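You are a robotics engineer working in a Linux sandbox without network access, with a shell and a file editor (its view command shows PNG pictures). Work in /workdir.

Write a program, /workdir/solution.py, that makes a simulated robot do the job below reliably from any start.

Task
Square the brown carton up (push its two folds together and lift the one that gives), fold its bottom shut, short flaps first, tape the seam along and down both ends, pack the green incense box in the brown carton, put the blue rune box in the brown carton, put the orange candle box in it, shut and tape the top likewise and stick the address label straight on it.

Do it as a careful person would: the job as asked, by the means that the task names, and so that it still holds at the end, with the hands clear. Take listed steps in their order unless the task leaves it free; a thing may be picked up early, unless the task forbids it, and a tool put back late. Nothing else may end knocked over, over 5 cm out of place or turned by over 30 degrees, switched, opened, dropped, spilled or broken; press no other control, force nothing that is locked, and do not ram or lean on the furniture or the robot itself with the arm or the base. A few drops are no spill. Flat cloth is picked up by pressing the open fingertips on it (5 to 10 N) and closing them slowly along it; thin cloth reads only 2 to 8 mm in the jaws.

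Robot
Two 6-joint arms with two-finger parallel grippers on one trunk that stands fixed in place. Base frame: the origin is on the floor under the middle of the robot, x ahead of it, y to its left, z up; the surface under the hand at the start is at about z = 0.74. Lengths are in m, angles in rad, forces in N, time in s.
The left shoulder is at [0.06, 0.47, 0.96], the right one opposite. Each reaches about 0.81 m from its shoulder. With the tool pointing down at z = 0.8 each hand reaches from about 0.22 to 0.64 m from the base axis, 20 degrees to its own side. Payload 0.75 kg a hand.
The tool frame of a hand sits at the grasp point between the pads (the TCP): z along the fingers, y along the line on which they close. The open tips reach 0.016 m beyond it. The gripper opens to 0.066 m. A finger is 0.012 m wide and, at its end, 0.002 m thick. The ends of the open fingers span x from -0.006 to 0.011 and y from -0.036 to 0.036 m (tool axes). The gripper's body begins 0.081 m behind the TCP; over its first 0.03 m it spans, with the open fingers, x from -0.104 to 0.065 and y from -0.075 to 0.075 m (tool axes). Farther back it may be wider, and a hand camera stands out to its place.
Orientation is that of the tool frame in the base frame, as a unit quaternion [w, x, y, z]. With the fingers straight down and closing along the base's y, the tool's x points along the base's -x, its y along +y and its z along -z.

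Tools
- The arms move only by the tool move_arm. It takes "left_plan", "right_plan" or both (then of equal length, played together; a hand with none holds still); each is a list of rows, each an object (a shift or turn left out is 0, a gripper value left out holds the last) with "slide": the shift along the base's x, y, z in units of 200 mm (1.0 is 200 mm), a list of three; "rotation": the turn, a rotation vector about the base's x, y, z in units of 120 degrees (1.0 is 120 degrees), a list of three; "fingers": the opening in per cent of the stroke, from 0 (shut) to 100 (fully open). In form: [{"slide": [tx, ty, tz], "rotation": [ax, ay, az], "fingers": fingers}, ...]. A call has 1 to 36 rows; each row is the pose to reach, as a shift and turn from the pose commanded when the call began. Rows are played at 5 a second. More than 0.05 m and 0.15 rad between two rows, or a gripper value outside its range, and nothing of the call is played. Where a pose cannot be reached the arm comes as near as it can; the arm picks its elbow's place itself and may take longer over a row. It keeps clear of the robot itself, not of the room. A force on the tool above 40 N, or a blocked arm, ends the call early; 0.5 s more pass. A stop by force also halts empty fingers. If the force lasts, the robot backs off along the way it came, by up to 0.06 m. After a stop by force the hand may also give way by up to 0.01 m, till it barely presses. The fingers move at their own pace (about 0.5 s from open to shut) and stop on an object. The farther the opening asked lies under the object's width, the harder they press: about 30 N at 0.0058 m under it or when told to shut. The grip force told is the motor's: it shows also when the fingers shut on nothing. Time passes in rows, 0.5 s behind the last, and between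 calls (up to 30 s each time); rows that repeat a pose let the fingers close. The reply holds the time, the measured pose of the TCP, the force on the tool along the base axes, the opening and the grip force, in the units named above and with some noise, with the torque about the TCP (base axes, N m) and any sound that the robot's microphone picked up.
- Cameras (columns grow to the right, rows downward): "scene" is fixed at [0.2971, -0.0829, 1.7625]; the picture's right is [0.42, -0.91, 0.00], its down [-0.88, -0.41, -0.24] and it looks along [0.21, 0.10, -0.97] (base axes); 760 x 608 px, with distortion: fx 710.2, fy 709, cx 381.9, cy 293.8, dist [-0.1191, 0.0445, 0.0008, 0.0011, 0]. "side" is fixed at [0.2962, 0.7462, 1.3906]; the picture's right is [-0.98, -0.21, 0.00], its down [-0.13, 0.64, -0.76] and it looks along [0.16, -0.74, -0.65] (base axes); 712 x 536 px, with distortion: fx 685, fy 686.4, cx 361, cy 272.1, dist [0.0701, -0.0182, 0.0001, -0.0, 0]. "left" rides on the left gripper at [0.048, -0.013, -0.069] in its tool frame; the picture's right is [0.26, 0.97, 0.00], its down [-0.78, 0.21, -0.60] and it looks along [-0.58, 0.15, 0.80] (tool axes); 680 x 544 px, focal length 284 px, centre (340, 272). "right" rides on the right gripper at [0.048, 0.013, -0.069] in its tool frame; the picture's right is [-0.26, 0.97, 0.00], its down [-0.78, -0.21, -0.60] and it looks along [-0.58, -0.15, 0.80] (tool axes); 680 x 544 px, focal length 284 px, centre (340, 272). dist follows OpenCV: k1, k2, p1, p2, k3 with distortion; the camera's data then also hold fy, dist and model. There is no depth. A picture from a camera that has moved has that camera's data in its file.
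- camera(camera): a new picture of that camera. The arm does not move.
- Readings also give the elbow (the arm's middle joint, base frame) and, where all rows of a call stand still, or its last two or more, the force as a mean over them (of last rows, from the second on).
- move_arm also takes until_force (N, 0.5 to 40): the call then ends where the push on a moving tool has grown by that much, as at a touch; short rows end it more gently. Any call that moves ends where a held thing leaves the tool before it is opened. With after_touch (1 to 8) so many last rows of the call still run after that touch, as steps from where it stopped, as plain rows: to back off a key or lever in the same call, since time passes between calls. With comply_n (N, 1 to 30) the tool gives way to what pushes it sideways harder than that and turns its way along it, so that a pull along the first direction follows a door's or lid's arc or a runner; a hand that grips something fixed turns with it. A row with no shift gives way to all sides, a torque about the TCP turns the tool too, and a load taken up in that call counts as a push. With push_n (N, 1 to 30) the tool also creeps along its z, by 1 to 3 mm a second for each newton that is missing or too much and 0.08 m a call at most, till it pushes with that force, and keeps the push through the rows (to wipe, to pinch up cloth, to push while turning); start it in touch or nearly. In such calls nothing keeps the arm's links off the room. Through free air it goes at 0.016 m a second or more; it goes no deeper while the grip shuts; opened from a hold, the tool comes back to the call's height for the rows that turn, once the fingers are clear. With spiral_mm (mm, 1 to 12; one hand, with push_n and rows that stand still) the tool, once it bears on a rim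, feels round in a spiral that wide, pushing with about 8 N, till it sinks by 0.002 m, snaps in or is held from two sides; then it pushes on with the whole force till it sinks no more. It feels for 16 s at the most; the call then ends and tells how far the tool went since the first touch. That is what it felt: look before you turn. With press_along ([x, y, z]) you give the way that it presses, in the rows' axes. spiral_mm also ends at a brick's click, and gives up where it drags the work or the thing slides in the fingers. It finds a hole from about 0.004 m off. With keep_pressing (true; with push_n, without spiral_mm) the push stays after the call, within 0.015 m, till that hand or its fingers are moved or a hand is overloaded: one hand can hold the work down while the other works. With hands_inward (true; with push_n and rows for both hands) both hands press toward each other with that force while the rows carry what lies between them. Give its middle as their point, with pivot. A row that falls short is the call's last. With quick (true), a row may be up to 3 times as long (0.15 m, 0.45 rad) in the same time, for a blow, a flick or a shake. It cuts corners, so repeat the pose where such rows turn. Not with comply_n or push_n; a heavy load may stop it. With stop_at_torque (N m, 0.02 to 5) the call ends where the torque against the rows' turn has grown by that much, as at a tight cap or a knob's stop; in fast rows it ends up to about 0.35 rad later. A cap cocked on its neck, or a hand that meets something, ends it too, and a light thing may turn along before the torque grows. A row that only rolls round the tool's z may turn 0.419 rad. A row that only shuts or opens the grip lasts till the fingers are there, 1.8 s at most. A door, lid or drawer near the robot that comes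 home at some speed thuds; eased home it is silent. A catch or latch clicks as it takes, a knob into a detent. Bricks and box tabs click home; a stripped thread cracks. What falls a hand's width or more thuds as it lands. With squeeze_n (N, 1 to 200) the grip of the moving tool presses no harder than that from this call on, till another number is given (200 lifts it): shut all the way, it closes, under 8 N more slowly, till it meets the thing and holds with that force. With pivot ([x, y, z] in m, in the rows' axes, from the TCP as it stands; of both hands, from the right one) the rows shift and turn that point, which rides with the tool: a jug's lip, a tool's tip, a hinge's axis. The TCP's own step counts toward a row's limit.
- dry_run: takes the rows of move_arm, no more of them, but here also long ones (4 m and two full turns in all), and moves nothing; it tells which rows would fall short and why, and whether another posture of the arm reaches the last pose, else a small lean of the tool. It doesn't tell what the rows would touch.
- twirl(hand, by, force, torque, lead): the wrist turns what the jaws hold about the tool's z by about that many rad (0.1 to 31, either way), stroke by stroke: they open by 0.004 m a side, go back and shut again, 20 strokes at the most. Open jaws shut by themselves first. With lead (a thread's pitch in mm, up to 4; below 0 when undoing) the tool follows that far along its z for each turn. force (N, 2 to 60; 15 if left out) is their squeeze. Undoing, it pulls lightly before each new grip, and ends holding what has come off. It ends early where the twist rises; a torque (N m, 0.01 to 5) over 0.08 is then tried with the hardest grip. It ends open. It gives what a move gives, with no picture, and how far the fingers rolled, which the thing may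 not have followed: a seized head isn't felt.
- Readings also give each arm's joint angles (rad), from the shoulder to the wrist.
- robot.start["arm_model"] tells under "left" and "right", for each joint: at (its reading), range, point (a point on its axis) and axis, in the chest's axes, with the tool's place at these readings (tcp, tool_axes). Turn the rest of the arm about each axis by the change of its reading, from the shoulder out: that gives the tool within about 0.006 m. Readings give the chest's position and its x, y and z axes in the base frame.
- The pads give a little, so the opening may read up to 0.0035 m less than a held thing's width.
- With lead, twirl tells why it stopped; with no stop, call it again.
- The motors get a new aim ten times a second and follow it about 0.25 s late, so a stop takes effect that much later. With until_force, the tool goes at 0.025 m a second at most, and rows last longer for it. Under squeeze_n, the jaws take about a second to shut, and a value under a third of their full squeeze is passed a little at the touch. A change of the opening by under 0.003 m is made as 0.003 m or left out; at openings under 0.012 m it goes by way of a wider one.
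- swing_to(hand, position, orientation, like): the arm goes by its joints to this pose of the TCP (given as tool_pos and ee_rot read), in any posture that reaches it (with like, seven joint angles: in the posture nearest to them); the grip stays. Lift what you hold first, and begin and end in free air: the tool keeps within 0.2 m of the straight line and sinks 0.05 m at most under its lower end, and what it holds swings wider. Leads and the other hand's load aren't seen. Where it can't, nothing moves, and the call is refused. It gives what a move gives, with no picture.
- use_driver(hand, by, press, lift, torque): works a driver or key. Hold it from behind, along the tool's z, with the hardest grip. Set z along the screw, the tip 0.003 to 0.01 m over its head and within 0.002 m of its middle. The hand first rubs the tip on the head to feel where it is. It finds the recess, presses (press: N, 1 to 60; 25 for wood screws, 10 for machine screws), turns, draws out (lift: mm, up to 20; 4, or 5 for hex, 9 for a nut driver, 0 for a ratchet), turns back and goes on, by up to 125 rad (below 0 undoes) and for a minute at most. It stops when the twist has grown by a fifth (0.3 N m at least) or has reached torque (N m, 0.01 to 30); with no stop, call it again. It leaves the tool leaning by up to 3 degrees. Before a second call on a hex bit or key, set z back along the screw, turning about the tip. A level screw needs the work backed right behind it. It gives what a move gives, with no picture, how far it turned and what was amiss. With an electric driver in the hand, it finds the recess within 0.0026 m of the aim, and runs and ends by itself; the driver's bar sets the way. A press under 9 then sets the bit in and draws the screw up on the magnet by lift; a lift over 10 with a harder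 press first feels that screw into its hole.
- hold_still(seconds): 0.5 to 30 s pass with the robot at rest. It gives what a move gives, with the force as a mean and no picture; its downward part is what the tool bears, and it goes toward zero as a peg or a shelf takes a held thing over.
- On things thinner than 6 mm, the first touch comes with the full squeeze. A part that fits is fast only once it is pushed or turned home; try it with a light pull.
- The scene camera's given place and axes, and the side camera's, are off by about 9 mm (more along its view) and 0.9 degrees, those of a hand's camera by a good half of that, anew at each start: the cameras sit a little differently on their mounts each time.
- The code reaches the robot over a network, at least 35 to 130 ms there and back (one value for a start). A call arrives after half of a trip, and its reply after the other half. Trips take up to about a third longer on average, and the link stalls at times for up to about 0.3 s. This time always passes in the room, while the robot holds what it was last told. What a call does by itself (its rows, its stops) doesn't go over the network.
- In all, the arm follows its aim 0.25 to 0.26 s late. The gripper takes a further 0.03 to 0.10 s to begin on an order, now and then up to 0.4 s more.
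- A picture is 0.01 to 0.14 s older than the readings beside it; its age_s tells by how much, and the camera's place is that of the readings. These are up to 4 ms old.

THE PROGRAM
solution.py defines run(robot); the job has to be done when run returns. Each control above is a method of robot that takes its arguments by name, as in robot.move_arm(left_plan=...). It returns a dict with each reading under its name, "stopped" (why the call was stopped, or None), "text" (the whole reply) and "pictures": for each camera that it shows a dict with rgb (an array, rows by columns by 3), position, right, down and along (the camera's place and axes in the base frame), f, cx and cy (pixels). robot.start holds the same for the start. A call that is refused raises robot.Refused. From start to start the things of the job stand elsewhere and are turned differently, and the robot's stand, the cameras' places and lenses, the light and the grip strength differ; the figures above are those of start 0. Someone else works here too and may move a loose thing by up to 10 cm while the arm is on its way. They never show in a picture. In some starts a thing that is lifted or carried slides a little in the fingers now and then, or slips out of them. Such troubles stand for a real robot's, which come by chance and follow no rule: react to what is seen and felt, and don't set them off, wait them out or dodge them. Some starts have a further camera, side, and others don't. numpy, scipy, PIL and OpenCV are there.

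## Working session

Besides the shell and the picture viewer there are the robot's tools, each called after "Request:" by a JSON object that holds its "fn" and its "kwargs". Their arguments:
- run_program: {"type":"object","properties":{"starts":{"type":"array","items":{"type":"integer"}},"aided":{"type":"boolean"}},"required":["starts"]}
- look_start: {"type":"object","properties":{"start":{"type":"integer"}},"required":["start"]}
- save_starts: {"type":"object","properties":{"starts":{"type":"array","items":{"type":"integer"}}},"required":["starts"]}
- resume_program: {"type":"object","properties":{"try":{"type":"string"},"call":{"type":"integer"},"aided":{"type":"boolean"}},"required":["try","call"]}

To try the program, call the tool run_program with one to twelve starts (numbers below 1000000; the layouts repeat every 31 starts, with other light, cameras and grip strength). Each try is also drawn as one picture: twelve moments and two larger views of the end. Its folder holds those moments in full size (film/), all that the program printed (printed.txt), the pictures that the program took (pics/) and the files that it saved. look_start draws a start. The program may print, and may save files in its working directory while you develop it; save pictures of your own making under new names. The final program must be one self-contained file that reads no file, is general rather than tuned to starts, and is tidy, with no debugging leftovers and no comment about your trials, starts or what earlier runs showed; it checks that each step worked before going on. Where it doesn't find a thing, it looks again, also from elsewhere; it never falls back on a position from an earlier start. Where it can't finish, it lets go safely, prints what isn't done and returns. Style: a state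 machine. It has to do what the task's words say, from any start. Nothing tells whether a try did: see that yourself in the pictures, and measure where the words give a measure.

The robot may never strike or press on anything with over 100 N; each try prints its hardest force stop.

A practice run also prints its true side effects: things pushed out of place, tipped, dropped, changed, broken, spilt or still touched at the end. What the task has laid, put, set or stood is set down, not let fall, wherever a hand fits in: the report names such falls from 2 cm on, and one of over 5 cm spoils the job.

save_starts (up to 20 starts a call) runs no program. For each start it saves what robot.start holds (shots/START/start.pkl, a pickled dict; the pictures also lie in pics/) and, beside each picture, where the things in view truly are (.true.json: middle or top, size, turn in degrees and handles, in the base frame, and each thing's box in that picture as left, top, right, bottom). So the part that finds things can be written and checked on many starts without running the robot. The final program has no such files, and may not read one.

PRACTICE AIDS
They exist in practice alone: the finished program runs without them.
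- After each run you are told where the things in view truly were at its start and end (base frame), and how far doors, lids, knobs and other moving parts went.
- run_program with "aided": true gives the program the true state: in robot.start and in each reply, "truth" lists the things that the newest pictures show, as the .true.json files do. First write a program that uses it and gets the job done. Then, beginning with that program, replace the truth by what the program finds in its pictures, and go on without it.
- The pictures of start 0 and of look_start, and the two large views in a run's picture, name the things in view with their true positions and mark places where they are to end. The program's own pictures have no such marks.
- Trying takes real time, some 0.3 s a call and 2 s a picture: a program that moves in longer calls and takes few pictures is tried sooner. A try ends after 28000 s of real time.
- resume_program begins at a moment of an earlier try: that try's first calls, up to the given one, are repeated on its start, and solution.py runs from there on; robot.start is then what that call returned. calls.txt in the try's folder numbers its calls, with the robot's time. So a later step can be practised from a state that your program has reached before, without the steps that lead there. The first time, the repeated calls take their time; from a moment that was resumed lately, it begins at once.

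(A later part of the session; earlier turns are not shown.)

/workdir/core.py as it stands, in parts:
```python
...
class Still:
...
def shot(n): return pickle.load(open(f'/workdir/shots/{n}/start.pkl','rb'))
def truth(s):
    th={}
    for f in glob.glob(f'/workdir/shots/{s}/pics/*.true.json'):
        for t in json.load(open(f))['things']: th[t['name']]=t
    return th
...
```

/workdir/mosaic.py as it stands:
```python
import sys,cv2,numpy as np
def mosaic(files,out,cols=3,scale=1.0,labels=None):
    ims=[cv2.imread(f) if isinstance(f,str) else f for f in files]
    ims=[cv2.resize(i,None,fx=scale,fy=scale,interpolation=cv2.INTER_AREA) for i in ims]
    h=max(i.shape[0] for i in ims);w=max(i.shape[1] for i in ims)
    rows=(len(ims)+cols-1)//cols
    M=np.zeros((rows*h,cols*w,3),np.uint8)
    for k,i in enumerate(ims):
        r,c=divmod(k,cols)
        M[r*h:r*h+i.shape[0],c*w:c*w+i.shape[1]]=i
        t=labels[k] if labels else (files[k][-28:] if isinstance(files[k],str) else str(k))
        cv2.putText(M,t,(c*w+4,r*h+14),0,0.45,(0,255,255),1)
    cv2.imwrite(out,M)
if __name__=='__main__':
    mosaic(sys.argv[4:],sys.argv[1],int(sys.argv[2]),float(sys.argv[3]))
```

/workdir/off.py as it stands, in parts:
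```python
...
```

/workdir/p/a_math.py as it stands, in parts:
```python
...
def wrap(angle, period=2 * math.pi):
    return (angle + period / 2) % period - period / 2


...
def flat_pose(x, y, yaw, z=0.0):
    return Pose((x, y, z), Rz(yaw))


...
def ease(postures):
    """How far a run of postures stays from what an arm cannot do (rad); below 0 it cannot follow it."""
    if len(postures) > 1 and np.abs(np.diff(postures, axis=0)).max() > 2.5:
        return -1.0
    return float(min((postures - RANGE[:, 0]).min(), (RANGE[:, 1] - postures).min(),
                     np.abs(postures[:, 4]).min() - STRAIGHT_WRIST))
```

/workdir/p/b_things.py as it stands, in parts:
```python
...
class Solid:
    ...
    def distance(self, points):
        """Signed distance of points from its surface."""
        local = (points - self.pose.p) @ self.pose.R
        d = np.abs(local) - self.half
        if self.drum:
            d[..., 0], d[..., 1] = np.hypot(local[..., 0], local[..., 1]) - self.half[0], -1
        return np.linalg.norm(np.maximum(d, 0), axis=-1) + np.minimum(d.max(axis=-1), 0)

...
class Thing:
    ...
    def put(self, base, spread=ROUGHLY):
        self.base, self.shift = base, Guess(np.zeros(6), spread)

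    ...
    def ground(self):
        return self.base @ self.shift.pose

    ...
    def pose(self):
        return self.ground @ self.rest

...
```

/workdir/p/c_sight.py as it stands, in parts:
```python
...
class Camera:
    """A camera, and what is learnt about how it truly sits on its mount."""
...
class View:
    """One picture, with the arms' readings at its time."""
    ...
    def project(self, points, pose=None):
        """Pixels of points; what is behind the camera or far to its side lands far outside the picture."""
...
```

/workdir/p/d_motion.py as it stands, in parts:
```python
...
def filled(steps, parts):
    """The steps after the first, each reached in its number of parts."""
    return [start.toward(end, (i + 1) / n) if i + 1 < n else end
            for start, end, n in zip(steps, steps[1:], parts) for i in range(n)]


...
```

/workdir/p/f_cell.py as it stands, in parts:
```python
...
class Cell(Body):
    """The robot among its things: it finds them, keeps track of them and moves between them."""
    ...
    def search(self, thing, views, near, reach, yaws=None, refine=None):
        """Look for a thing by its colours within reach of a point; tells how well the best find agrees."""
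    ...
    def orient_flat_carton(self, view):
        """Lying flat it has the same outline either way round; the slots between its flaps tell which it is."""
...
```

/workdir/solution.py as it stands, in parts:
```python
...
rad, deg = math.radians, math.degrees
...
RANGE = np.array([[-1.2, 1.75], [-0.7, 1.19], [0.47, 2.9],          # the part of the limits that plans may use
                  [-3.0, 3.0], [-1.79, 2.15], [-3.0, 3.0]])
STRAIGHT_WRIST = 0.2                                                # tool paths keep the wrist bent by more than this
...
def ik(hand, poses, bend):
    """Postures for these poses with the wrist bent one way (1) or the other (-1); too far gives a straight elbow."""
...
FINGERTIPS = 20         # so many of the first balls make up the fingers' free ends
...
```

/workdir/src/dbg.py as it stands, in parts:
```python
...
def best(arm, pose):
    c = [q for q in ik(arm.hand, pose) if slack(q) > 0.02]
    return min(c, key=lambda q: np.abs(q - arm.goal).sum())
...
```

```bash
        self.approach(ways, 0)
        self.confirm(self.carton)
        self.follow({arm: make(arm, *way.option)[1:] for arm, way in ways.items()}, 0.01)

    def spread(self, names):
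        """Bend two flaps, one for each hand, so far outwards that they stay out of the way."""
        carton = self.carton

        def make(arm, turn, lean):
            name = names[self.arms.index(arm)]
            start, axes = carton.flap(name), aim(inward(arm) + turn * arm.side, lean)
            steps = [on_flap(carton.top, name, angle, axes, np.interp(start - angle, (-4, 6, 62), (0, 1.5, 3.5)), face=-1)
                     for angle in np.linspace(start + 22, -90, 10)]
            steps += [on_flap(carton.top, name, angle, axes, face=-1) for angle in (-75, -55, -35)]
            return [steps[0].moved(Z * 0.04)] + steps + [steps[-1].moved(Z * 0.05)]

        leans = (40, 30, 50) if "near" in names else (5, 15, 0)
        self.sweep(make, around((0, 20, -20, 40), leans), lambda arm, *option: strays((0, leans[0]), (0.002, 0.004))(*option))
        self.watch(**{name: (-43, 15) for name in names})

    def fold_short_flaps(self):
        """Press both short flaps in, well past level, as they spring back."""
        carton = self.carton

        def make(arm, turn):
            def at(angle, force=0.0):
                axes = aim(inward(arm) + turn * arm.side, np.interp(angle, (80, 105, 130), (45, 38, 26)))
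                corner = FORE_CORNER + (REAR_CORNER - FORE_CORNER) * np.interp(angle, (30, 60), (0, 1))
                return on_flap(carton.top, arm.hand, angle, axes, force, up=0.052, face=1.6, at=corner)

            start = carton.flap(arm.hand)
            steps = [at(angle, np.interp(angle - start, (0, 10, 45), (0, 2.5, 7))) for angle in np.linspace(start - 18, 124, 14)]
            return steps + [at(angle) for angle in (120, 100, 80, 60)] + [at(60).moved(Z * 0.04)]

        self.sweep(make, around((0, 15, -15, 30)), lambda arm, turn: abs(turn) * 0.004)
        self.watch(left=(73, 25), right=(73, 25))

    def fold_long_flaps(self):
        """Bring the near flap over the short ones while the left hand holds these down, then press both well in."""
        carton, left, right = self.carton, self.left, self.right
        begun = carton.flap("near")

        def pinch(angle, lean, down=0.0):
            flap = carton.top @ hinge("near", angle)
            pose = flap @ Pose((-0.085, 0, 0.05), aim(0, lean))
            return Step(pose, -Z * down, pose.inv() @ flap @ (-X * 0.06))

        def pinching(lean):
            return ([pinch(begun, lean).backed(0.055)] + [pinch(angle, lean) for angle in (begun, 0, 35, 65, 38)]
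                    + [pinch(38, lean).backed(0.06)])

        def holding(turn):
            def at(x, y, z, lean, force=0.0):
                step = touch(carton.top, vec(x, y, z), aim(180 + turn, lean, 90), TIP + Y * 0.0345)
                return Step(step.pose, -Z * force)

            return [at(-0.055, -0.008, 0.1, 25), at(-0.055, -0.008, 0.03, 25), at(-0.053, -0.008, -0.01, 22, 2),
                    at(-0.051, -0.016, 0.03, 22), at(-0.03, -0.018, 0.13, 22)]

        def pressing(name, start, heading, lean):
            along = -0.025 if name == "near" else -0.02
            steps = [on_flap(carton.top, name, angle, aim(heading, lean), np.interp(angle - start, (-5, 5, 90), (0, 1, 4)), along)
                     for angle in np.linspace(start - 22, 106, 11)]
            return steps + [on_flap(carton.top, name, angle, aim(heading, lean), 0, along) for angle in (100, 75, 50, 28)]

        pin = self.plan(right, pinching, around((60, 50, 70, 40)), strays(60, [0.004]), moving=[carton], opening=0.04)
        hold = self.plan(left, holding, around((0, 10, -10)), strays(0, [0.006]), moving=[carton], opening=STROKE)
        self.approach({right: pin}, 0.04)
        self.approach({left: hold}, STROKE)
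        self.confirm(carton)
        lean, holds = pin.option[0], holding(*hold.option)
        self.follow({right: [pinch(begun, lean)]}, 0.015)
        self.grip([right], 0)
        if right.width < 0.001:
            raise Trouble("the right hand has missed the near flap")
        self.follow({right: [pinch(angle, lean, 4) for angle in ramp(begun, min(begun, 0) * 0.2, 12)]})
        self.follow({left: holds[1:2]})
        self.settle(left)
        self.follow({left: holds[2:3]}, 0.007)
        self.follow({right: [pinch(angle, lean, 5) for angle in ramp(0, 50, 6)]})
        self.follow({left: holds[3:]}, 0.012)
        self.follow({right: [pinch(angle, lean, 5) for angle in (55, 60, 65)]})
        carton.expect(near=(65, 0), left=(85, 0), right=(85, 0))

        far = self.plan(left, partial(pressing, "far", carton.flap("far")), around((175, 190, 160), (48, 38, 58)),
                        strays((175, 48), (0.003, 0.004)), moving=[carton], other=right.balls())
        self.approach({left: far}, 0)
        self.follow({left: far.steps[1:11]}, 0.007)
        self.follow({right: [pinch(angle, lean, 2) for angle in (55, 45, 38)]})
        self.grip([right], 0.02)
        self.follow({right: [pinch(38, lean).backed(0.07)]})
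        carton.expect(near=(38, 0), far=(100, 0))

        near = self.plan(right, partial(pressing, "near", 35), around((-25, -10, -40), (50, 40, 60)),
                         strays((-25, 50), (0.003, 0.004)), moving=[carton], other=left.balls())
        self.travel(right, near.postures[0], 0)
        self.follow({right: near.steps[1:11]}, 0.007)
        self.follow({left: far.steps[11:], right: near.steps[11:]}, 0.008)
        self.watch(near=(50, 20), far=(50, 20), left=(78, 0), right=(78, 0))
E
cat > p/h_tape.py <<'E'


# ------------------------------------------------------------------ taping

ON_WALL, ON_TOP, DOWN_THE_END = HALF_LENGTH + ROLLER, BOARD - 0.0005 + ROLLER, -0.058
SLIPPING = (0.005, 0.001, 0.005, 0.02, 0.12, 0.02)      # spreads of a thing's pose between the fingers


def gun_grip(lean, roll):
    """The tool in the gun's frame, holding the handle next to the roll."""
    return touch(Pose(), vec(-0.182, 0.032, -0.0245), aim(0, lean, roll)).pose


def taping(top, grasp, low):
    """The gun hand's steps: up the right end and to the middle; on, down the left end at a low slope, and the cut."""
    def at(x, z, slope, ahead=0.0, down=0.0):
        gun = top @ Pose((x, 0, z), Rx(rad(-90)) @ Rz(rad(180 - slope)))
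        return Step(gun @ grasp.inv(), top.R @ vec(ahead, 0, -down), grasp.p)

    first = [at(-ON_WALL - 0.02, DOWN_THE_END, 92), at(-ON_WALL, DOWN_THE_END, 92), at(-ON_WALL, DOWN_THE_END, 92, 4.5),
             at(-ON_WALL, 0, 92, 4.5), at(-0.125, 0.008, 92, 2), at(-0.123, 0.016, 92), at(-0.118, 0.021, 92),
             at(-0.112, 0.021, 92), at(-0.108, ON_TOP, 92), at(-0.108, ON_TOP, 92, 0, 6), at(0, ON_TOP, 92, 0, 6)]
    second = [at(0.054, ON_TOP, 73 + low / 2 - 20, 0, 6), at(0.108, ON_TOP, low + 15, 0, 6), at(0.118, ON_TOP, low + 10, 0, 2),
              at(0.13, 0.012, low + 4), at(0.136, 0, low), at(0.134, -0.005, low), at(ON_WALL, -0.006, low),
              at(ON_WALL, -0.006, low, -5), at(ON_WALL, DOWN_THE_END, low, -5), at(ON_WALL, DOWN_THE_END, 68, -4),
              at(ON_WALL + 0.04, DOWN_THE_END, 68), at(ON_WALL + 0.045, 0.04, 70)]
    return first, second


def holding_shut(top, lean):
    """The other hand's steps: its open fingers press both long flaps down, one on either side of the seam."""
    def at(x, z, force=0.0):
        return touch(top, vec(x, 0, z), aim(180, lean), REAR_CORNER, -Z * force)

    return [at(0.05, 0.075), at(0.05, 0.05), at(0.05, 0.003, 15), at(0.06, 0.04), at(0.1, 0.05)]


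def bracing(top, heading, lean):
    """Then it steadies the carton from the far flap, beside the tape."""
    def at(z, force=0.0):
        return touch(top, vec(-0.03, -0.058, z), aim(heading, lean), REAR_CORNER, -Z * force)

    return [at(0.035), at(0.003), at(0.003, 15), at(0.003), at(0.04)]


class TapeWork(CartonWork):
    """Fetching the tape gun, taping the seam with it and putting it back."""

    def __init__(self, robot):
        super().__init__(robot)
        self.gun_home = self.gun_tilt = None

    def regrasp(self, arm, views):
        """Learn from pictures how the thing in a hand lies between the fingers; tells how well they then agree."""
        held = Thing(arm.thing.name, arm.thing.parts, arm.grasp)
        held.put(arm.pose, SLIPPING)
        fit([held], views, self.things, (16, 8, 4, 2))
        share = agreement(held, views, self.things)
        if share > SURE * 0.8:
            arm.carry(arm.thing, arm.pose.inv() @ held.pose)
        return share

    def take(self, arm, thing, least):
        """Close a hand on a thing that it has been put around."""
        self.grip([arm], 0)
        if arm.width < least:
            raise Trouble(f"the {arm.hand} hand has missed the {thing.name}")
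        arm.carry(thing, arm.pose.inv() @ thing.pose)
        self.things.remove(thing)

    def release(self, arm, opening):
        arm.carry(None)
        self.grip([arm], opening)

    # -------------------------------------------------------------- the gun

    def hanging(self, postures):
        """Whether the gun's weight, in these postures, has too little leverage to twist it between the fingers."""
        R = self.right.fk(postures).R
        lever = R @ self.right.load[1]
        return np.abs((np.cross(lever, Z) * R[..., 1]).sum(-1)).max() * self.gun.weight < 0.26

    def tipping(self, home, grasp, towards, tilt):
        """Steps from the lying gun to the lifted one: it is rolled onto its edge first, so that it hangs in line."""
        corners, side = np.vstack([part.corners() for part in self.gun.parts]), Rz(rad(towards)) @ X
        pivot, steps = corners[np.argmax(corners @ (side - Z))], []
        for angle in np.linspace(0, rad(tilt), 6):
            gun = Pose(pivot, rv(np.cross(Z, side) * angle)) @ Pose(-pivot)
            gun = gun.moved(Z * (corners[:, 2].min() - (gun @ corners)[:, 2].min()))
            steps.append(Step(home @ gun @ grasp.inv()))
        back = unit((self.right.shoulder - steps[-1].pose.p) * (1, 1, 0))
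        return steps + [steps[-1].moved(Z * 0.04 + back * 0.01), steps[-1].moved(Z * 0.1 + back * 0.03)]

    def gun_ways(self, home, grips):
        """The best way to take the gun from, or lay it at, a pose with one of these grips (tool in the gun's frame)."""
        arm = self.right
        solids, touchable = self.surroundings(self.gun, *self.trays), [self.table] + solids_of(self.trays)

        def make(k, towards, tilt):
            steps = self.tipping(home, grips[k].inv(), towards, tilt)
            return [steps[0].moved(home.R @ vec(-0.006, 0, 0.06))] + steps

        def cost(k, towards, tilt):
            return 0.02 * k + 0.002 * abs(abs(towards) - 92) + 0.004 * abs(tilt - 58) + 0.03 * (towards > 0)

        options = around(range(len(grips)), (-92, -105, -80, 92, 105, 80), (58, 48, 70))
        way = best_way(arm, make, options, lambda q: clearance(arm.cover(q, 0.04), solids, touchable), cost)
        if way is None:
            raise Trouble("the tape gun is out of reach")
        return way

    def take_gun(self):
        arm, gun = self.right, self.gun
        self.spot(gun)
        grips = [gun_grip(lean, 180) for lean in (5, -5, 15, -15, -25)]
        way = self.gun_ways(gun.pose, grips)
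        self.approach({arm: way}, 0.04)
        self.confirm(gun, arm)
        k, *tilting = way.option
        grip = Step(gun.pose @ grips[k])
        self.follow({arm: [grip.moved(gun.pose.R @ vec(-0.004, 0, 0.014))]}, 0.015)
        self.settle(arm)
        self.follow({arm: [grip.moved(-Z * 0.001)]}, 0.004)
        self.gun_home = gun.pose
        self.take(arm, gun, 0.012)
        steps = self.tipping(gun.pose, arm.grasp, *tilting)
        arm.load = (Z * 4, arm.grasp @ vec(-0.175, 0.04, 0))
        self.follow({arm: steps[1:-2]}, 0.01)
        arm.carry(gun, arm.grasp)
        self.follow({arm: steps[-2:]}, 0.012)

    def put_gun_back(self):
        arm, gun = self.right, self.gun
        way = self.gun_ways(self.gun_home, [arm.grasp.inv()])
        self.travel(arm, way.postures[-1], allowed=self.hanging)
        self.follow({arm: [way.steps[-2], way.steps[-3].moved(Z * 0.012)]}, 0.02)
        self.settle(arm)
        self.follow({arm: way.steps[-3:-2]}, 0.004)
        arm.load = (Z * 4, arm.grasp @ vec(-0.175, 0.04, 0))
        self.follow({arm: way.steps[-4:0:-1]}, 0.01)
        self.release(arm, 0.04)
        self.follow({arm: way.steps[:1]})
        self.things.append(gun)
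        self.rest(arm)

    # -------------------------------------------------------------- the seam

    def taping_ways(self, top, grasp):
        """Ways for the gun hand, and for the other one holding and bracing, with the carton's top at that pose."""
        left, right, carton = self.left, self.right, self.carton
        held, right.held = right.held, None
        try:
            tape = self.plan(right, lambda low: sum(taping(top, grasp, low), []), around((25, 32, 40)), strays(25, [0.005]),
                             moving=[carton])
        finally:
            right.held = held
        hold = self.plan(left, partial(holding_shut, top), around((50, 58, 42)), strays(50, [0.004]), moving=[carton],
                         opening=STROKE)
        brace = self.plan(left, partial(bracing, top), around((135, 150, 120), (58, 50, 66)), strays((135, 58), (0.003, 0.004)),
                          moving=[carton])
        return tape, hold, brace

    def taping_stations(self):
        """Where the carton may stand for taping, the best first."""
        ahead = max(0.435, self.edge + 0.08)
        return [flat_pose(ahead + x, -0.054 + y, rad(147 + turn)) for x, y, turn in sorted(
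            around((0, -0.02, 0.02), (0, -0.025, 0.025, -0.05), (0, 6, -6)), key=strays((0, 0, 0), (1, 1, 0.003)))]

    def taping_ease(self, footing):
        """How well taping goes with the carton there; below 0 it does not."""
        try:
            ways = self.taping_ways(self.tilted(footing, 0) @ Pose(Z * HEIGHT / 2), gun_grip(5, 180).inv())
        except Trouble:
            return -1.0
        return min(min(ease(way.postures) / 0.15, way.room / 0.012, 1.0) for way in ways)

    def tape(self):
        left, right, carton = self.left, self.right, self.carton
        tape, hold, _ = self.taping_ways(carton.top, right.grasp)
        self.travel(right, tape.postures[0], allowed=self.hanging)
        self.settle(right)
        self.regrasp(right, [self.picture(right.camera), self.picture(self.scene)])
        tape, hold, brace = self.taping_ways(carton.top, right.grasp)
        self.approach({left: hold}, STROKE)
        self.confirm(carton)
        first, second = taping(carton.top, right.grasp, *tape.option)
        holds, braces = holding_shut(carton.top, *hold.option), bracing(carton.top, *brace.option)
        self.follow({left: holds[1:3]}, 0.006)
        carton.expect(**{name: (90, 0) for name in carton.FLAPS})
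        self.follow({right: first[:1]})
        self.settle(right)
        self.follow({right: first[1:]}, 0.007)
        self.follow({left: holds[3:]}, opening=0)
        self.travel(left, brace.postures[0], 0)
        self.follow({left: braces[1:3]}, 0.008)
        self.follow({right: second}, 0.007)
        self.follow({left: braces[3:]}, 0.01)
E
cat > p/i_pack.py <<'E'


# ------------------------------------------------------------------ packing and labelling

FLOOR = -HEIGHT + 0.0045        # of the carton's inside, from its top
BERTHS = {"green incense box": (0, 0.048), "blue rune box": (-0.042, -0.02), "orange candle box": (0.048, -0.02)}


def box_grip(box, lean, roll, along):
    """The tool in a box's frame, holding it across its width."""
    return touch(Pose(), vec(along, 0, box.parts[0].half[2] - 0.017), aim(0, lean, roll)).pose


def label_grip(frame, x, z, pitch, roll):
    """The fingertips, one over the other, at a place along a label's frame."""
    return touch(frame, vec(x, 0, z), aim(0, 90 - pitch, roll))


class PackWork(TapeWork):
    """Putting the boxes into the carton and the label onto it."""

    def stowing(self, arm, box, grasp):
        """The best way to set a box, held so, down at its berth in the carton; None if there is none."""
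        half, (x, y), top = box.parts[0].half, BERTHS[box.name], self.carton.top

        def make(tilt, pitch, turn, shift, sideways):
            R = Rx(rad(tilt)) @ Ry(rad(pitch)) @ Rz(rad(turn))
            down = Step(top @ Pose((x + shift, y + sideways, FLOOR + np.abs(R[2]) @ half + 0.002), R) @ grasp.inv())
            above = down.moved(Z * 0.075 - top.R @ Y * y * 0.3)
            return [above.moved(Z * 0.06), above, down.moved(Z * 0.02), down]

        solids, opening = self.obstacles(), 2 * half[1] + 0.008
        options = around((0, 8, 16, 24, -8, -16), (0, 7, -7), (0, 180), (0, 0.01, -0.01), (0, -0.006 * np.sign(y)))
        return best_way(arm, make, options, lambda q: clearance(arm.cover(q, opening), solids),
                        strays((0, 0, 0, 0, 0), (0.002, 0.008, 0, 2, 4)), least=-0.002, enough=0.007)

    def pick(self, box):
        self.spot(box)
        arm, half = self.arm_for(box), box.parts[0].half
        grips = around((10, 20, 0, 30), (0, 180), (0, -half[0] * 0.35))
        stowings = {grip: self.stowing(arm, box, box_grip(box, *grip).inv()) for grip in grips}

        def make(turn, *grip):
            step = Step(box.pose @ Pose(R=Rz(rad(turn))) @ box_grip(box, *grip))
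            return [step.moved(Z * 0.04), step, step.moved(Z * 0.05).backed(0.05)]

        turns = (0, 180) if half[0] > half[1] else (0, 90, 180, 270)
        way = self.plan(arm, make, [(turn, *grip) for turn in turns for grip in grips if stowings[grip]],
                        lambda turn, *grip: 0.2 - stowings[grip].merit + 0.001 * grip[0] + abs(grip[2]),
                        enough=0.008, opening=STROKE, moving=[box], touching=self.trays)
        self.approach({arm: way}, STROKE)
        self.confirm(box, arm)
        steps = make(*way.option)
        self.follow({arm: [steps[1].moved(Z * 0.022)]}, 0.012)
        self.settle(arm)
        self.follow({arm: steps[1:2]}, 0.007)
        box.put(box.ground @ flat_pose(0, 0, rad(way.option[0])))
        self.take(arm, box, 2 * half[1] - 0.008)
        self.follow({arm: [steps[1].moved(Z * 0.03), steps[2]]}, 0.012)

    def stow(self, arm):
        box, carton = arm.thing, self.carton
        way = self.stowing(arm, box, arm.grasp)
        if way is None:
            raise Trouble(f"there is no way into the carton for the {box.name}")
        self.approach({arm: way}, None)
        self.confirm(carton)
        self.follow({arm: way.steps[1:2]}, 0.015)
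        self.settle(arm)
        self.follow({arm: way.steps[2:]}, 0.008)
        placed = carton.top.inv() @ arm.aim @ arm.grasp
        self.release(arm, 2 * box.parts[0].half[1] + 0.008)
        self.follow({arm: way.steps[2::-1]}, 0.015)
        carton.contents[box] = flat_pose(*placed.p[:2], placed.yaw, FLOOR + box.parts[0].half[2])
        self.watch(**{name: (carton.flap(name), 6) for name in carton.FLAPS})

    # -------------------------------------------------------------- the label

    def sticking(self, turn, side, pitch, roll):
        """The left hand's steps to lay the hanging label on the carton, far end first, and to let go of it."""
        frame = self.carton.top @ flat_pose(0, 0.028 * side, rad(turn), BOARD)
        arc = [(LABEL_LENGTH / 2 - math.sqrt(0.01 - z * z), z) for z in (0.05, 0.03, 0.013)]
        return frame, [label_grip(frame, x, z, pitch, roll) for x, z in [(-0.02, 0.11), (-0.02, 0.068)] + arc
                       + [(-0.075, 0.016), (-0.12, 0.06)]]

    def label(self):
        left, right, feeder = self.left, self.right, self.feeder
        self.spot(feeder)

        def peeling(pitch, roll):
            return [label_grip(feeder.pose, x, z, pitch, roll) for x, z in (
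                (-0.08, 0.02), (-0.07, 0), (-0.044, 0), (-0.046, 0.03), (-0.05, 0.06), (-0.06, 0.1), (-0.09, 0.15))]

        peel = self.plan(left, peeling, around((30, 22, 40), (90, -90)), strays((30, 0), (0.005, 0)), opening=0.02,
                         touching=[feeder])
        self.approach({left: peel}, 0.02)
        self.confirm(feeder, left)
        steps = peeling(*peel.option)
        self.follow({left: steps[1:2]}, 0.01)
        self.settle(left)
        self.follow({left: steps[2:3]}, 0.006)
        self.grip([left], 0)
        self.follow({left: steps[3:]}, 0.006)

        lay = self.plan(left, lambda *option: self.sticking(*option, *peel.option)[1], around((180, 0), (1, -1)),
                        touching=[self.carton])
        frame, steps = self.sticking(*lay.option, *peel.option)
        self.approach({left: lay}, None)
        self.confirm(self.carton)
        self.follow({left: steps[1:-2]}, 0.005)

        def dab(x, heading, lean):
            return [touch(frame, vec(x, 0, z), aim(heading, lean), REAR_CORNER, -Z * force)
                    for z, force in ((0.03, 0), (0, 0), (0, 6), (0, 6), (0, 0), (0.012, 0))]

        press = self.plan(right, partial(dab, 0.04), around((180, 150, 210, 120, 90), (45, 35, 55)), strays((180, 45), (0.001, 0.003)),
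                          touching=[self.carton], other=left.balls())
        self.approach({right: press}, 0)
        self.follow({right: press.steps[1:4]}, 0.008)
        self.grip([left], 0.012)
        self.follow({left: steps[-2:]}, 0.006)
        self.rest(left)
        self.follow({right: press.steps[4:] + [step for x in (0.01, -0.02, -0.048) for step in dab(x, *press.option)[1:]]}, 0.008)
E
cat > p/j_job.py <<'E'


# ------------------------------------------------------------------ the job

class State(Enum):
    SURVEY = "find the things"
    LINE_UP = "line the flat carton up"
    SQUARE = "square the carton"
    STAND = "stand the carton up"
    TURN = "turn the carton"
    SHORT_FLAPS = "fold the short flaps"
    LONG_FLAPS = "fold the long flaps"
    TAKE_GUN = "take the tape gun"
    TAPE = "tape the seam"
    PUT_GUN = "put the tape gun back"
    TIP_OVER = "tip the carton over"
    SPREAD = "spread the top flaps"
    PICK = "pick a box up"
    STOW = "put a box into the carton"
    LABEL = "stick the label on"
    RECOVER = "let go and look again"
    DONE = "done"


class Job(PackWork):
    """The state machine. Each state acts and looks at the outcome; what is seen decides on the next state."""

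    def __init__(self, robot):
        super().__init__(robot)
        self.surveyed = self.taped = self.labelled = False
        self.goal = None                # footing that the carton is to be turned to
        self.visits = Counter()

    @property
    def unpacked(self):
        return [box for box in self.boxes if box not in self.carton.contents]

    def unspread(self):
        return next((names for names in (("far", "near"), ("left", "right")) if max(map(self.carton.flap, names)) > -25), None)

    def at_station(self, state):
        """That state if the carton stands well for it, else a turn."""
        self.goal = self.station()
        shift, turn = self.footing.gap(self.goal)
        return state if shift < 0.03 and turn < rad(9) else State.TURN

    def at_taping_station(self):
        if self.taping_ease(self.footing) > 0.5:
            return State.TAKE_GUN
        self.goal = max(self.taping_stations(), key=self.taping_ease)
        return State.TURN

    def due(self):
        """The state that comes next, by what is known of the things."""
        carton, holder = self.carton, next((arm for arm in self.arms if arm.thing), None)
        if not self.surveyed:
            return State.SURVEY
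        if holder and holder.thing is self.gun:
            return State.PUT_GUN if self.taped else State.TAPE
        if holder:
            return State.STOW
        if carton.skew < 65:
            return State.SQUARE if carton.skew > 20 or self.lined_up() else State.LINE_UP
        if carton.lying:
            return State.STAND
        if carton.bottom_shut and self.unpacked:
            return self.at_station(State.SPREAD if self.unspread() else State.PICK)
        if not self.taped:
            if min(carton.flap("left"), carton.flap("right")) < 58:
                return self.at_station(State.SHORT_FLAPS)
            if min(carton.flap("near"), carton.flap("far")) < 35:
                return self.at_station(State.LONG_FLAPS)
            return self.at_taping_station()
        if not carton.bottom_shut:
            return self.at_station(State.TIP_OVER)
        return State.DONE if self.labelled else State.LABEL

    def do(self, state):
        {State.SURVEY: self.begin, State.LINE_UP: self.line_up, State.SQUARE: self.square, State.STAND: self.stand,
         State.TURN: lambda: self.turn(self.goal), State.SHORT_FLAPS: self.fold_short_flaps,
         State.LONG_FLAPS: self.fold_long_flaps, State.TAKE_GUN: self.take_gun, State.TAPE: self.seal,
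         State.PUT_GUN: self.end_taping, State.TIP_OVER: self.turn_over, State.SPREAD: lambda: self.spread(self.unspread()),
         State.PICK: lambda: self.pick(self.unpacked[0]), State.STOW: lambda: self.stow(self.left if self.left.thing else self.right),
         State.LABEL: self.finish, State.RECOVER: self.recover}[state]()

    def begin(self):
        for arm in self.arms:
            self.swing(arm, arm.q - vec(0, 0.03, 0, 0, 0, 0))
        self.rest()
        self.survey()
        self.surveyed = True

    def seal(self):
        self.tape()
        self.taped = True

    def end_taping(self):
        self.put_gun_back()
        self.watch(near=(90, 15), far=(90, 15))

    def turn_over(self):
        self.tip_over()
        self.taped = False

    def finish(self):
        self.label()
        self.labelled = True

    def recover(self):
        for arm in self.arms:
            if not arm.thing:
                if arm.width > 0.001:
                    self.grip([arm], min(STROKE, arm.width + 0.02))
                self.withdraw(arm)
        if self.surveyed:
            self.watch(**{name: (self.carton.flap(name), 25) for name in self.carton.FLAPS})

    def run(self):
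        state = self.due()
        while state is not State.DONE:
            self.visits[state] += 1
            if self.visits[state] > 9:
                print("Not done: I could not", state.value)
                break
            try:
                self.do(state)
                state = self.due()
            except Trouble as trouble:
                print(f"Trouble as I tried to {state.value}: {trouble}")
                state = State.RECOVER
        self.rest()


def run(robot):
    Job(robot).run()
E
python3 - <<'E'
from ed import *
sub('b','''        self.form, self.bottom_shut = Guess((2, 0, 0, 0, 0), np.zeros(5)), False
''','''        self.form, self.bottom_shut = Guess((2, 0, 0, 0, 0), np.zeros(5)), False
        self.contents = {}              # boxes, with their poses on the frame of its top
''')
sub('b','''        return walls + flaps[1] + flaps[-1]
''','''        inside = [Solid(pose.moved(Z * HEIGHT / 2), box.parts[0].half * 2) for box, pose in self.contents.items()]
        return walls + flaps[1] + flaps[-1] + inside
''')
sub('b','then the other four."""','the other four, then what is inside."""')
between('f','    def confirm(self','    def orient_flat','''    def confirm(self, thing, *arms):
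        """A last look before touching a thing: follow it by millimetres, but give up if it has been moved.

        It is taken from these arms' hands, else from the scene camera and both hands.
        """
        before, cameras = thing.ground, [arm.camera for arm in arms or self.arms] + ([] if arms else [self.scene])
        share = self.track(thing, [self.picture(camera) for camera in cameras], CLOSELY, (8, 4, 2))
        if share < SURE * 0.7 or norm(thing.centre - before @ thing.ground.inv() @ thing.centre) > 0.012:
            thing.put(before)
            raise Trouble(f"the {thing.name} is not where it was")

''')
sub('d','''    def grip(self, arms''','''    def feel(self, steps, height, point):
        """Lower hands under their steps till a point of each bears on a level top; tells how far off that reads."""
        for depth, pace in ((0.008, 0.012), (-0.007, 0.003)):
            self.follow({arm: [step.moved(Z * (height + depth - (step.pose @ point)[2]))] for arm, step in steps.items()}, pace)
            if depth > 0:
                self.settle(*steps)
        return {arm: (arm.pose @ point)[2] - height for arm in steps}

    def grip(self, arms''')
E
cat > off.py <<'E'
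"""offline feasibility: the job with ideal outcomes on the true layouts"""
exec(open('/workdir/core.py').read())
import traceback
def layout(n):
    f=f'/workdir/v/lay{n}.pkl'
    if not os.path.exists(f):
        s=shot(n); b=Cell(Still(s)); v=View(b.scene,s['pictures']['scene'],b.arms); e=table_edge(v); b.edge=e
        ok=b.search(b.leaflet,[v],(e+0.47,0),0.15,np.radians(np.r_[-36:37:6])); g=b.leaflet.ground
        pickle.dump((e,g.p[0],g.p[1],g.yaw,ok,truth(n),{k:x for k,x in s.items() if k!='pictures'}),open(f,'wb'))
    return pickle.load(open(f,'rb'))
TURN={'brown carton':180,'label feeder':90}; TNAME={'label feeder':'address label','tape gun':'red tape gun'}
def true_ground(th,T):
    g=tground(T[TNAME.get(th.name,th.name)],TURN.get(th.name,0))
    return g@Pose((0.141,-0.05,0)) if th.name=='tape gun' else g
START=shot(6)
class Ideal(Job):
    def __init__(s,n):
        s.lay=layout(n); super().__init__(Still(dict(s.lay[6],pictures=START['pictures']))); s.notes=[]
        for a in s.arms: a.camera.mount=MOUNT[a.hand]
    def sync(s,opening=None,arms=()):
        for a in s.arms: a.read=a.goal.copy()
        for a in arms:
            if opening is not None: a.width=max(opening,0.0035) if opening==0 else opening
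    def swing(s,a,q): a.command(q); s.sync()
    def play(s,plans,opening=None,**k):
        for a,p in plans.items(): a.command(*p[-1])
        s.sync(opening,plans)
    def take(s,arm,thing,least): super().take(arm,thing,0); arm.width=least+0.007
    def feel(s,steps,h,p): return {a:0. for a in steps}
    def picture(s,c): return None
    def confirm(s,*a): pass
    def regrasp(s,*a): return 1
    def spot(s,t): s.visit(s.arm_for(t),t.centre)
    def watch(s,**angles):
        s.carton.expect(**angles); s.carton.expect(); n=[len(s.glance(a,s.carton.middle.p+Z*0.03,0.38,-75,38)) for a in s.arms if not a.thing]
        if 0 in n: s.notes.append('noview')
    def survey(s):
        e,x,y,yaw,ok,T,_=s.lay; s.edge=e; s.leaflet.put(flat_pose(x,y,yaw)); s.things=[s.leaflet]
        for th in s.boxes+[s.feeder,s.gun,s.carton]+s.trays: th.put(true_ground(th,T)); s.things.append(th)
    def plan(s,*a,**k):
        w=super().plan(*a,**k); s.ws.append((a[0].hand[0],w.option,round(ease(w.postures),2),round(w.room*1e3))); return w
_b=Cell(Still(START)); MOUNT={a.hand:a.camera.mount for a in _b.arms}
def go(n,verbose=False,upto=None,job=None):
    j=job or Ideal(n); j.ws=[]; seq=[]; t0=time.process_time(); st=None
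    try:
        for i in range(45):
            st=j.due()
            if st is State.DONE or (upto and upto(j,st)): break
            j.ws=[]; t=time.process_time(); j.do(st); seq.append(st.name)
            if verbose: print(st.name,'%.1fs'%(time.process_time()-t),j.ws[-4:],j.notes); j.notes=[]
    except Trouble as e:
        tb=traceback.extract_tb(e.__traceback__); print(n,'FAIL',len(seq),st.name,e,[f.name+':'+str(f.lineno) for f in tb[2:]][-4:]); return j
    if not upto: print(n,st.name,len(seq),'%.0fs'%(time.process_time()-t0),set(j.notes))
    return j
if __name__=='__main__':
    ns=[int(x) for x in sys.argv[1:]]
    for n in ns: go(n,len(ns)==1)
E
export OMP_NUM_THREADS=1 OPENBLAS_NUM_THREADS=1; python3 off.py 6
```

```text
Traceback (most recent call last):
  File "/workdir/off.py", line 57, in <module>
    for n in ns: go(n,len(ns)==1)
                 ~~^^^^^^^^^^^^^^
  File "/workdir/off.py", line 49, in go
    j.ws=[]; t=time.process_time(); j.do(st); seq.append(st.name)
                                    ~~~~^^^^
  File "/workdir/p/j_job.py", line 79, in do
    {State.SURVEY: self.begin, State.LINE_UP: self.line_up, State.SQUARE: self.square, State.STAND: self.stand,
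    ~~~~~~~~~~~~~~~~~~~~~~~~~~~~~~~~~~~~~~~~~~~~~~~~~~~~~~~~~~~~~~~~~~~~~~~~~~~~~~~~~~~~~~~~~~~~~~~~~~~~~~~~~~~
  File "/workdir/p/j_job.py", line 90, in begin
    self.survey()
    ~~~~~~~~~~~^^
  File "/workdir/off.py", line 39, in survey
    for th in s.boxes+[s.feeder,s.gun,s.carton]+s.trays: th.put(true_ground(th,T)); s.things.append(th)
                                                                ~~~~~~~~~~~^^^^^^
  File "/workdir/off.py", line 13, in true_ground
    g=tground(T[TNAME.get(th.name,th.name)],TURN.get(th.name,0))
              ~^^^^^^^^^^^^^^^^^^^^^^^^^^^^
KeyError: 'red tape gun'
```

```bash
cd /workdir; export OMP_NUM_THREADS=1 OPENBLAS_NUM_THREADS=1; rm -f v/lay*.pkl; python3 - <<'E'
s=open('off.py').read()
s=s.replace("""        pickle.dump((e,g.p[0],g.p[1],g.yaw,ok,truth(n),""","""        T=truth(n); P={}
        for th in b.boxes+[b.feeder,b.gun,b.carton]+b.trays:
            if TNAME.get(th.name,th.name) in T: th.put(true_ground(th,T))
            else:
                sh=b.search(th,[v],(0.5,0),0.7); print(n,'perceived',th.name,round(sh,2))
                if th is b.carton: b.orient_flat_carton(v)
            b.things.append(th); P[th.name]=(*th.ground.p[:2],th.ground.yaw)
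        pickle.dump((e,g.p[0],g.p[1],g.yaw,ok,P,""")
s=s.replace("th.put(true_ground(th,T)); s.things.append(th)\n    def plan","th.put(flat_pose(*T[th.name])); s.things.append(th)\n    def plan")
open('off.py','w').write(s)
E
python3 - <<'E'
exec(open('off.py').read().split("if __name__")[0])
for n in range(31):
    e,x,y,yaw,ok,P,_=layout(n)
    f=lambda k:'%.2f,%5.2f,%4.0f'%(P[k][0],P[k][1],deg(wrap(P[k][2])))
    print('%2d'%n,'%.3f %.3f'%(e,x),'C',f('brown carton'),'G',f('tape gun'),'F',f('label feeder'),'g',f('green incense box'),'b',f('blue rune box'),'o',f('orange candle box'))
E
python3 off.py 6
```

```text
0 perceived tape gun 0.97
0 perceived tape gun board 1.0
 0 0.325 0.753 C 0.47, 0.09,  90 G 0.65,-0.57,  -9 F 0.52, 0.38,  87 g 0.51, 0.24,   0 b 0.42,-0.31,-114 o 0.52,-0.33,-103
1 perceived order board 0.9
 1 0.245 0.620 C 0.42, 0.01,  99 G 0.37,-0.36,-159 F 0.53, 0.39,  84 g 0.52, 0.26,  -3 b 0.66,-0.47,  96 o 0.56,-0.50, 107
2 perceived tape gun 0.91
2 perceived brown carton 0.99
2 perceived order board 0.87
2 perceived tape gun board 0.9
 2 0.305 0.737 C 0.48, 0.08,  90 G 0.65,-0.31,  89 F 0.52, 0.38,   1 g 0.39, 0.38, -86 b 0.43,-0.54, -16 o 0.44,-0.44,  -5
3 perceived tape gun 0.92
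3 perceived tape gun board 0.98
 3 0.360 0.739 C 0.46, 0.03,  93 G 0.60,-0.25, 116 F 0.54, 0.33, -10 g 0.41, 0.35, -97 b 0.51,-0.59,  12 o 0.46,-0.49,  23
4 perceived tape gun 0.16
4 perceived tape gun board 0.98
 4 0.250 0.655 C 0.36,-0.07, 101 G 0.44, 0.42,  88 F 0.50, 0.28,   4 g 0.37, 0.27, -83 b 0.35,-0.47, -79 o 0.44,-0.42, -68
5 perceived tape gun 0.84
5 perceived tape gun board 0.68
 5 0.325 0.704 C 0.48, 0.08,  90 G 0.40,-0.31,-151 F 0.55, 0.39,   0 g 0.41, 0.39, -87 b 0.72,-0.39, 105 o 0.63,-0.44, 116
6 perceived tape gun 0.94
6 perceived tape gun board 0.87
 6 0.300 0.728 C 0.47, 0.04,  90 G 0.72,-0.48,  26 F 0.62, 0.32,   9 g 0.49, 0.29, -78 b 0.42,-0.43, -78 o 0.51,-0.39, -67
7 perceived order board 0.84
 7 0.305 0.699 C 0.45, 0.03,  96 G 0.36,-0.38,-150 F 0.47, 0.33, 171 g 0.60, 0.31,  84 b 0.66,-0.44, 105 o 0.57,-0.48, 116
8 perceived tape gun 0.96
8 perceived order board 0.8
8 perceived tape gun board 0.93
 8 0.295 0.645 C 0.47, 0.01,  75 G 0.70,-0.49,  10 F 0.50, 0.34,   0 g 0.36, 0.34, -87 b 0.44,-0.35, -94 o 0.54,-0.33, -83
9 perceived order board 0.98
9 perceived tape gun board 0.87
 9 0.305 0.699 C 0.44, 0.05, 101 G 0.34,-0.32,-175 F 0.54, 0.36,  88 g 0.53, 0.22,   1 b 0.59,-0.50,  80 o 0.49,-0.51,  91
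10 perceived tape gun 0.9
10 perceived tape gun board 0.89
10 0.255 0.657 C 0.39,-0.02,  94 G 0.50,-0.30, 100 F 0.51, 0.31,  16 g 0.38, 0.27, -71 b 0.34,-0.57,  -4 o 0.32,-0.47,   7
11 perceived tape gun 0.9
11 perceived tape gun board 0.98
11 0.345 0.773 C 0.49, 0.03,  89 G 0.61,-0.29, 107 F 0.55, 0.28,   0 g 0.41, 0.28, -87 b 0.48,-0.58,   2 o 0.46,-0.48,  13
12 perceived order board 0.69
12 perceived tape gun board 0.89
12 0.285 0.657 C 0.42, 0.04,  92 G 0.32,-0.33,-164 F 0.42, 0.28, -92 g 0.43, 0.41,-179 b 0.60,-0.46,  91 o 0.51,-0.48, 102
13 perceived brown carton 1.0
13 perceived tape gun board 0.89
13 0.315 0.741 C 0.49, 0.07,  90 G 0.36,-0.38,-153 F 0.42, 0.32, -87 g 0.41, 0.45,-174 b 0.66,-0.45, 102 o 0.57,-0.49, 113
14 perceived order board 0.78
14 0.235 0.626 C 0.41, 0.05, 101 G 0.34,-0.29, 177 F 0.49, 0.33,  -1 g 0.36, 0.33, -88 b 0.57,-0.50,  72 o 0.47,-0.49,  83
15 perceived brown carton 0.93
15 perceived order board 0.79
15 perceived tape gun board 0.97
15 0.250 0.679 C 0.42, 0.02,  91 G 0.42,-0.60, -68 F 0.53, 0.28, -95 g 0.54, 0.41, 178 b 0.52,-0.30,-173 o 0.56,-0.40,-162
16 perceived tape gun board 0.55
16 0.185 0.596 C 0.36, 0.14,  90 G 0.31,-0.27,-178 F 0.33, 0.45,  94 g 0.34, 0.31,   7 b 0.56,-0.46,  77 o 0.46,-0.46,  88
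17 perceived tape gun 0.95
17 perceived brown carton 0.95
17 perceived tape gun board 0.96
17 0.255 0.650 C 0.44,-0.01,  69 G 0.65,-0.50,  17 F 0.37, 0.36,  85 g 0.36, 0.23,  -2 b 0.35,-0.38, -87 o 0.45,-0.36, -76
18 perceived tape gun 0.95
18 perceived order board 0.69
18 perceived tape gun board 0.98
18 0.305 0.653 C 0.41, 0.02, 108 G 0.69,-0.46,  17 F 0.49, 0.31,  -5 g 0.35, 0.32, -92 b 0.39,-0.33, -87 o 0.49,-0.30, -76
19 perceived tape gun 0.93
19 perceived order board 0.77
19 0.345 0.774 C 0.50, 0.05,  89 G 0.71,-0.45,  12 F 0.53, 0.33, 162 g 0.66, 0.28,  75 b 0.43,-0.33, -93 o 0.53,-0.31, -82
20 perceived tape gun 0.96
20 perceived tape gun board 0.91
20 0.240 0.656 C 0.41, 0.04,  90 G 0.46,-0.65, -61 F 0.48, 0.32,   6 g 0.35, 0.30, -81 b 0.53,-0.35,-166 o 0.57,-0.44,-155
21 perceived tape gun 0.97
21 perceived tape gun board 0.91
21 0.300 0.630 C 0.46,-0.00,  76 G 0.66,-0.52,  13 F 0.46, 0.29, 178 g 0.60, 0.28,  91 b 0.38,-0.37, -92 o 0.48,-0.35, -81
22 perceived tape gun 0.94
22 perceived order board 0.91
22 perceived tape gun board 0.89
22 0.240 0.647 C 0.38, 0.04, 104 G 0.33,-0.56, -84 F 0.49, 0.30, -23 g 0.37, 0.35,-110 b 0.50,-0.30, 172 o 0.51,-0.40,-177
23 perceived tape gun 0.94
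23 perceived brown carton 0.88
23 perceived tape gun board 0.61
23 0.300 0.739 C 0.48,-0.04,  88 G 0.48,-0.73, -67 F 0.55, 0.26,  -4 g 0.41, 0.27, -91 b 0.57,-0.40,-172 o 0.60,-0.49,-161
24 perceived tape gun 0.95
24 perceived order board 0.71
24 0.305 0.676 C 0.41, 0.06, 100 G 0.72,-0.48,   7 F 0.45, 0.34, 174 g 0.58, 0.33,  87 b 0.45,-0.33, -97 o 0.55,-0.31, -86
25 perceived tape gun 0.95
25 perceived tape gun board 0.98
25 0.295 0.727 C 0.47, 0.04,  90 G 0.65,-0.59, -12 F 0.50, 0.28,   0 g 0.36, 0.28, -87 b 0.46,-0.36,-117 o 0.55,-0.38,-106
26 perceived tape gun board 0.97
26 0.290 0.623 C 0.43, 0.07,  98 G 0.45,-0.27, 172 F 0.58, 0.39,  11 g 0.45, 0.37, -76 b 0.65,-0.51,  67 o 0.55,-0.49,  78
27 perceived order board 0.83
27 0.225 0.646 C 0.36, 0.05, 105 G 0.65,-0.31,  85 F 0.47, 0.38,  77 g 0.44, 0.25, -10 b 0.42,-0.52, -20 o 0.44,-0.42,  -9
28 perceived order board 0.92
28 0.205 0.626 C 0.33, 0.04, 174 G 0.46,-0.33, 100 F 0.44, 0.33,  -1 g 0.31, 0.33, -88 b 0.31,-0.60,  -5 o 0.29,-0.50,   6
29 perceived tape gun 0.92
29 perceived tape gun board 0.93
29 0.300 0.687 C 0.41, 0.09,  85 G 0.62,-0.27,  86 F 0.50, 0.34,   0 g 0.36, 0.34, -87 b 0.39,-0.49, -19 o 0.40,-0.39,  -8
30 perceived tape gun 0.9
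30 perceived tape gun board 0.94
30 0.290 0.706 C 0.47, 0.09,  90 G 0.38,-0.41,-156 F 0.42, 0.32, -87 g 0.42, 0.45,-174 b 0.69,-0.47,  99 o 0.59,-0.51, 110
SURVEY 0.0s [] []
LINE_UP 0.6s [('l', (), 0.36, 20), ('r', (), 0.44, 28), ('l', (-40, 20), 0.35, 40), ('r', (-40, 20), 0.28, 40)] []
SQUARE 0.1s [('l', (), 0.42, 20), ('r', (), 0.44, 40)] []
6 FAIL 3 STAND the left arm has no way to do this ['stand:159', 'plan_both:69', 'plan:48', 'plan:62']
```

```bash
cd /workdir; export OMP_NUM_THREADS=1 OPENBLAS_NUM_THREADS=1; python3 - <<'E'
s=open('off.py').read()
s=s.replace("_b=Cell(Still(START))","""_bw=best_way; WHY=[]
def best_way(arm,make,options,room,*a,**k):
    w=_bw(arm,make,options,room,*a,**k)
    if w is None: WHY[:]=[arm,make,options,room]
    return w
def why(n=4):
    arm,make,options,room=WHY; out=[]
    for o in options:
        st=make(*o); poses=[x.pose for x in st[:1]+filled(st,[3]*len(st))]
        for b in(1,-1):
            q=arm.ik(poses,b); m=np.c_[q-RANGE[:,0],RANGE[:,1]-q,np.abs(q[:,4])-STRAIGHT_WRIST]; i,k=np.unravel_index(m.argmin(),m.shape); e=ease(q); r=room(q) if e>-0.3 else np.array([-1.])
            out.append((min(e,0.05)+min(r.min(),0.005)*10,f'   {o} bend {b} ease {e:.2f} at {i/3:.1f}/{len(st)} {"lo hi st".split()[k//6]}{k%6} room {r.min()*1e3:.0f} at {r.argmin()/3:.1f}'))
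    for x in sorted(out,reverse=True)[:n]: print(x[1])
_b=Cell(Still(START))""")
s=s.replace("[-4:]); return j","[-4:]); WHY and why(4 if verbose else 1); return j").replace("j.ws=[]; t=time","j.ws=[]; WHY.clear(); t=time")
open('off.py','w').write(s)
E
python3 off.py 6
```

```text
SURVEY 0.0s [] []
LINE_UP 0.7s [('l', (), 0.36, 20), ('r', (), 0.44, 28), ('l', (-40, 20), 0.35, 40), ('r', (-40, 20), 0.28, 40)] []
SQUARE 0.1s [('l', (), 0.42, 20), ('r', (), 0.44, 40)] []
6 FAIL 3 STAND the left arm has no way to do this ['stand:159', 'plan_both:69', 'plan:48', 'plan:62']
   (35, 0) bend 1 ease 0.09 at 12.0/13 lo2 room -3 at 0.3
   (25, -0.015) bend 1 ease 0.29 at 12.0/13 hi4 room -10 at 0.3
   (35, 0.015) bend 1 ease 0.17 at 12.0/13 hi4 room -11 at 0.0
   (25, 0) bend 1 ease 0.30 at 0.0/13 hi0 room -20 at 0.0
```

```bash
cd /workdir; export OMP_NUM_THREADS=1 OPENBLAS_NUM_THREADS=1; python3 - <<'E'
s=open('off.py').read()
s=s.replace("def why(n=4):","""_cl=clearance; LAST=[]
def clearance(*a): LAST[:]=a; return _cl(*a)
def culprit():
    (m,r),solids,touch_,other=(list(LAST)+[(),None])[:4] if len(LAST)==2 else (list(LAST)+[None])[:4]; best=(9,)
    for sol,f in [(x,0) for x in solids]+[(x,FINGERTIPS) for x in touch_]:
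        d=(sol.distance(m)-r); d[:,:f]=9; i,k=np.unravel_index(d.argmin(),d.shape)
        if d[i,k]<best[0]: best=(d[i,k],f'ball {k-28} vs {sol.colour} {sol.pose.p.round(2)} {d[i,k]*1e3:.0f}')
    return best[1]
def why(n=4):""").replace("at {r.argmin()/3:.1f}'))","at {r.argmin()/3:.1f} '+(culprit() if e>-0.3 else '')))")
open('off.py','w').write(s)
E
python3 off.py 6 | tail -4
```

```text
   (35, 0) bend 1 ease 0.09 at 12.0/13 lo2 room -3 at 0.3 ball 5 vs None [-0.1   0.    0.73] -3
   (25, -0.015) bend 1 ease 0.29 at 12.0/13 hi4 room -10 at 0.3 ball 5 vs None [-0.1   0.    0.73] -10
   (35, 0.015) bend 1 ease 0.17 at 12.0/13 hi4 room -11 at 0.0 ball 5 vs None [-0.1   0.    0.73] -11
   (25, 0) bend 1 ease 0.30 at 0.0/13 hi0 room -20 at 0.0 ball 5 vs None [-0.1   0.    0.73] -20
```

```bash
cd /workdir; export OMP_NUM_THREADS=1 OPENBLAS_NUM_THREADS=1; cat > t7.py <<'E'
exec(open('/workdir/core.py').read())
ims=[]
for n in (0,16):
    s=shot(n); b=Cell(Still(s))
    for c in ('scene','side'):
        if c not in s['pictures']: continue
        v=View(Camera(c),s['pictures'][c],b.arms); im=(255*(np.clip(v.rgb[...,::-1],0,255)/255.)**0.6).astype('u1').copy()
        for x,z,col in((0.2,0.83,(0,0,255)),(0.17,0.83,(0,255,0))):
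            p=v.project(np.array([(x,y,z) for y in np.arange(-0.6,0.61,0.05)]))
            for q in p: cv2.circle(im,tuple(np.int32(q)),1,col,-1)
        ims.append(cv2.resize(im,(640,500)))
ims+= [ims[0]*0]*(4-len(ims))
cv2.imwrite('v/m.png',np.vstack([np.hstack(ims[:2]),np.hstack(ims[2:])]))
E
rm -f v/m.png; python3 t7.py
```

```text
(no output)
```

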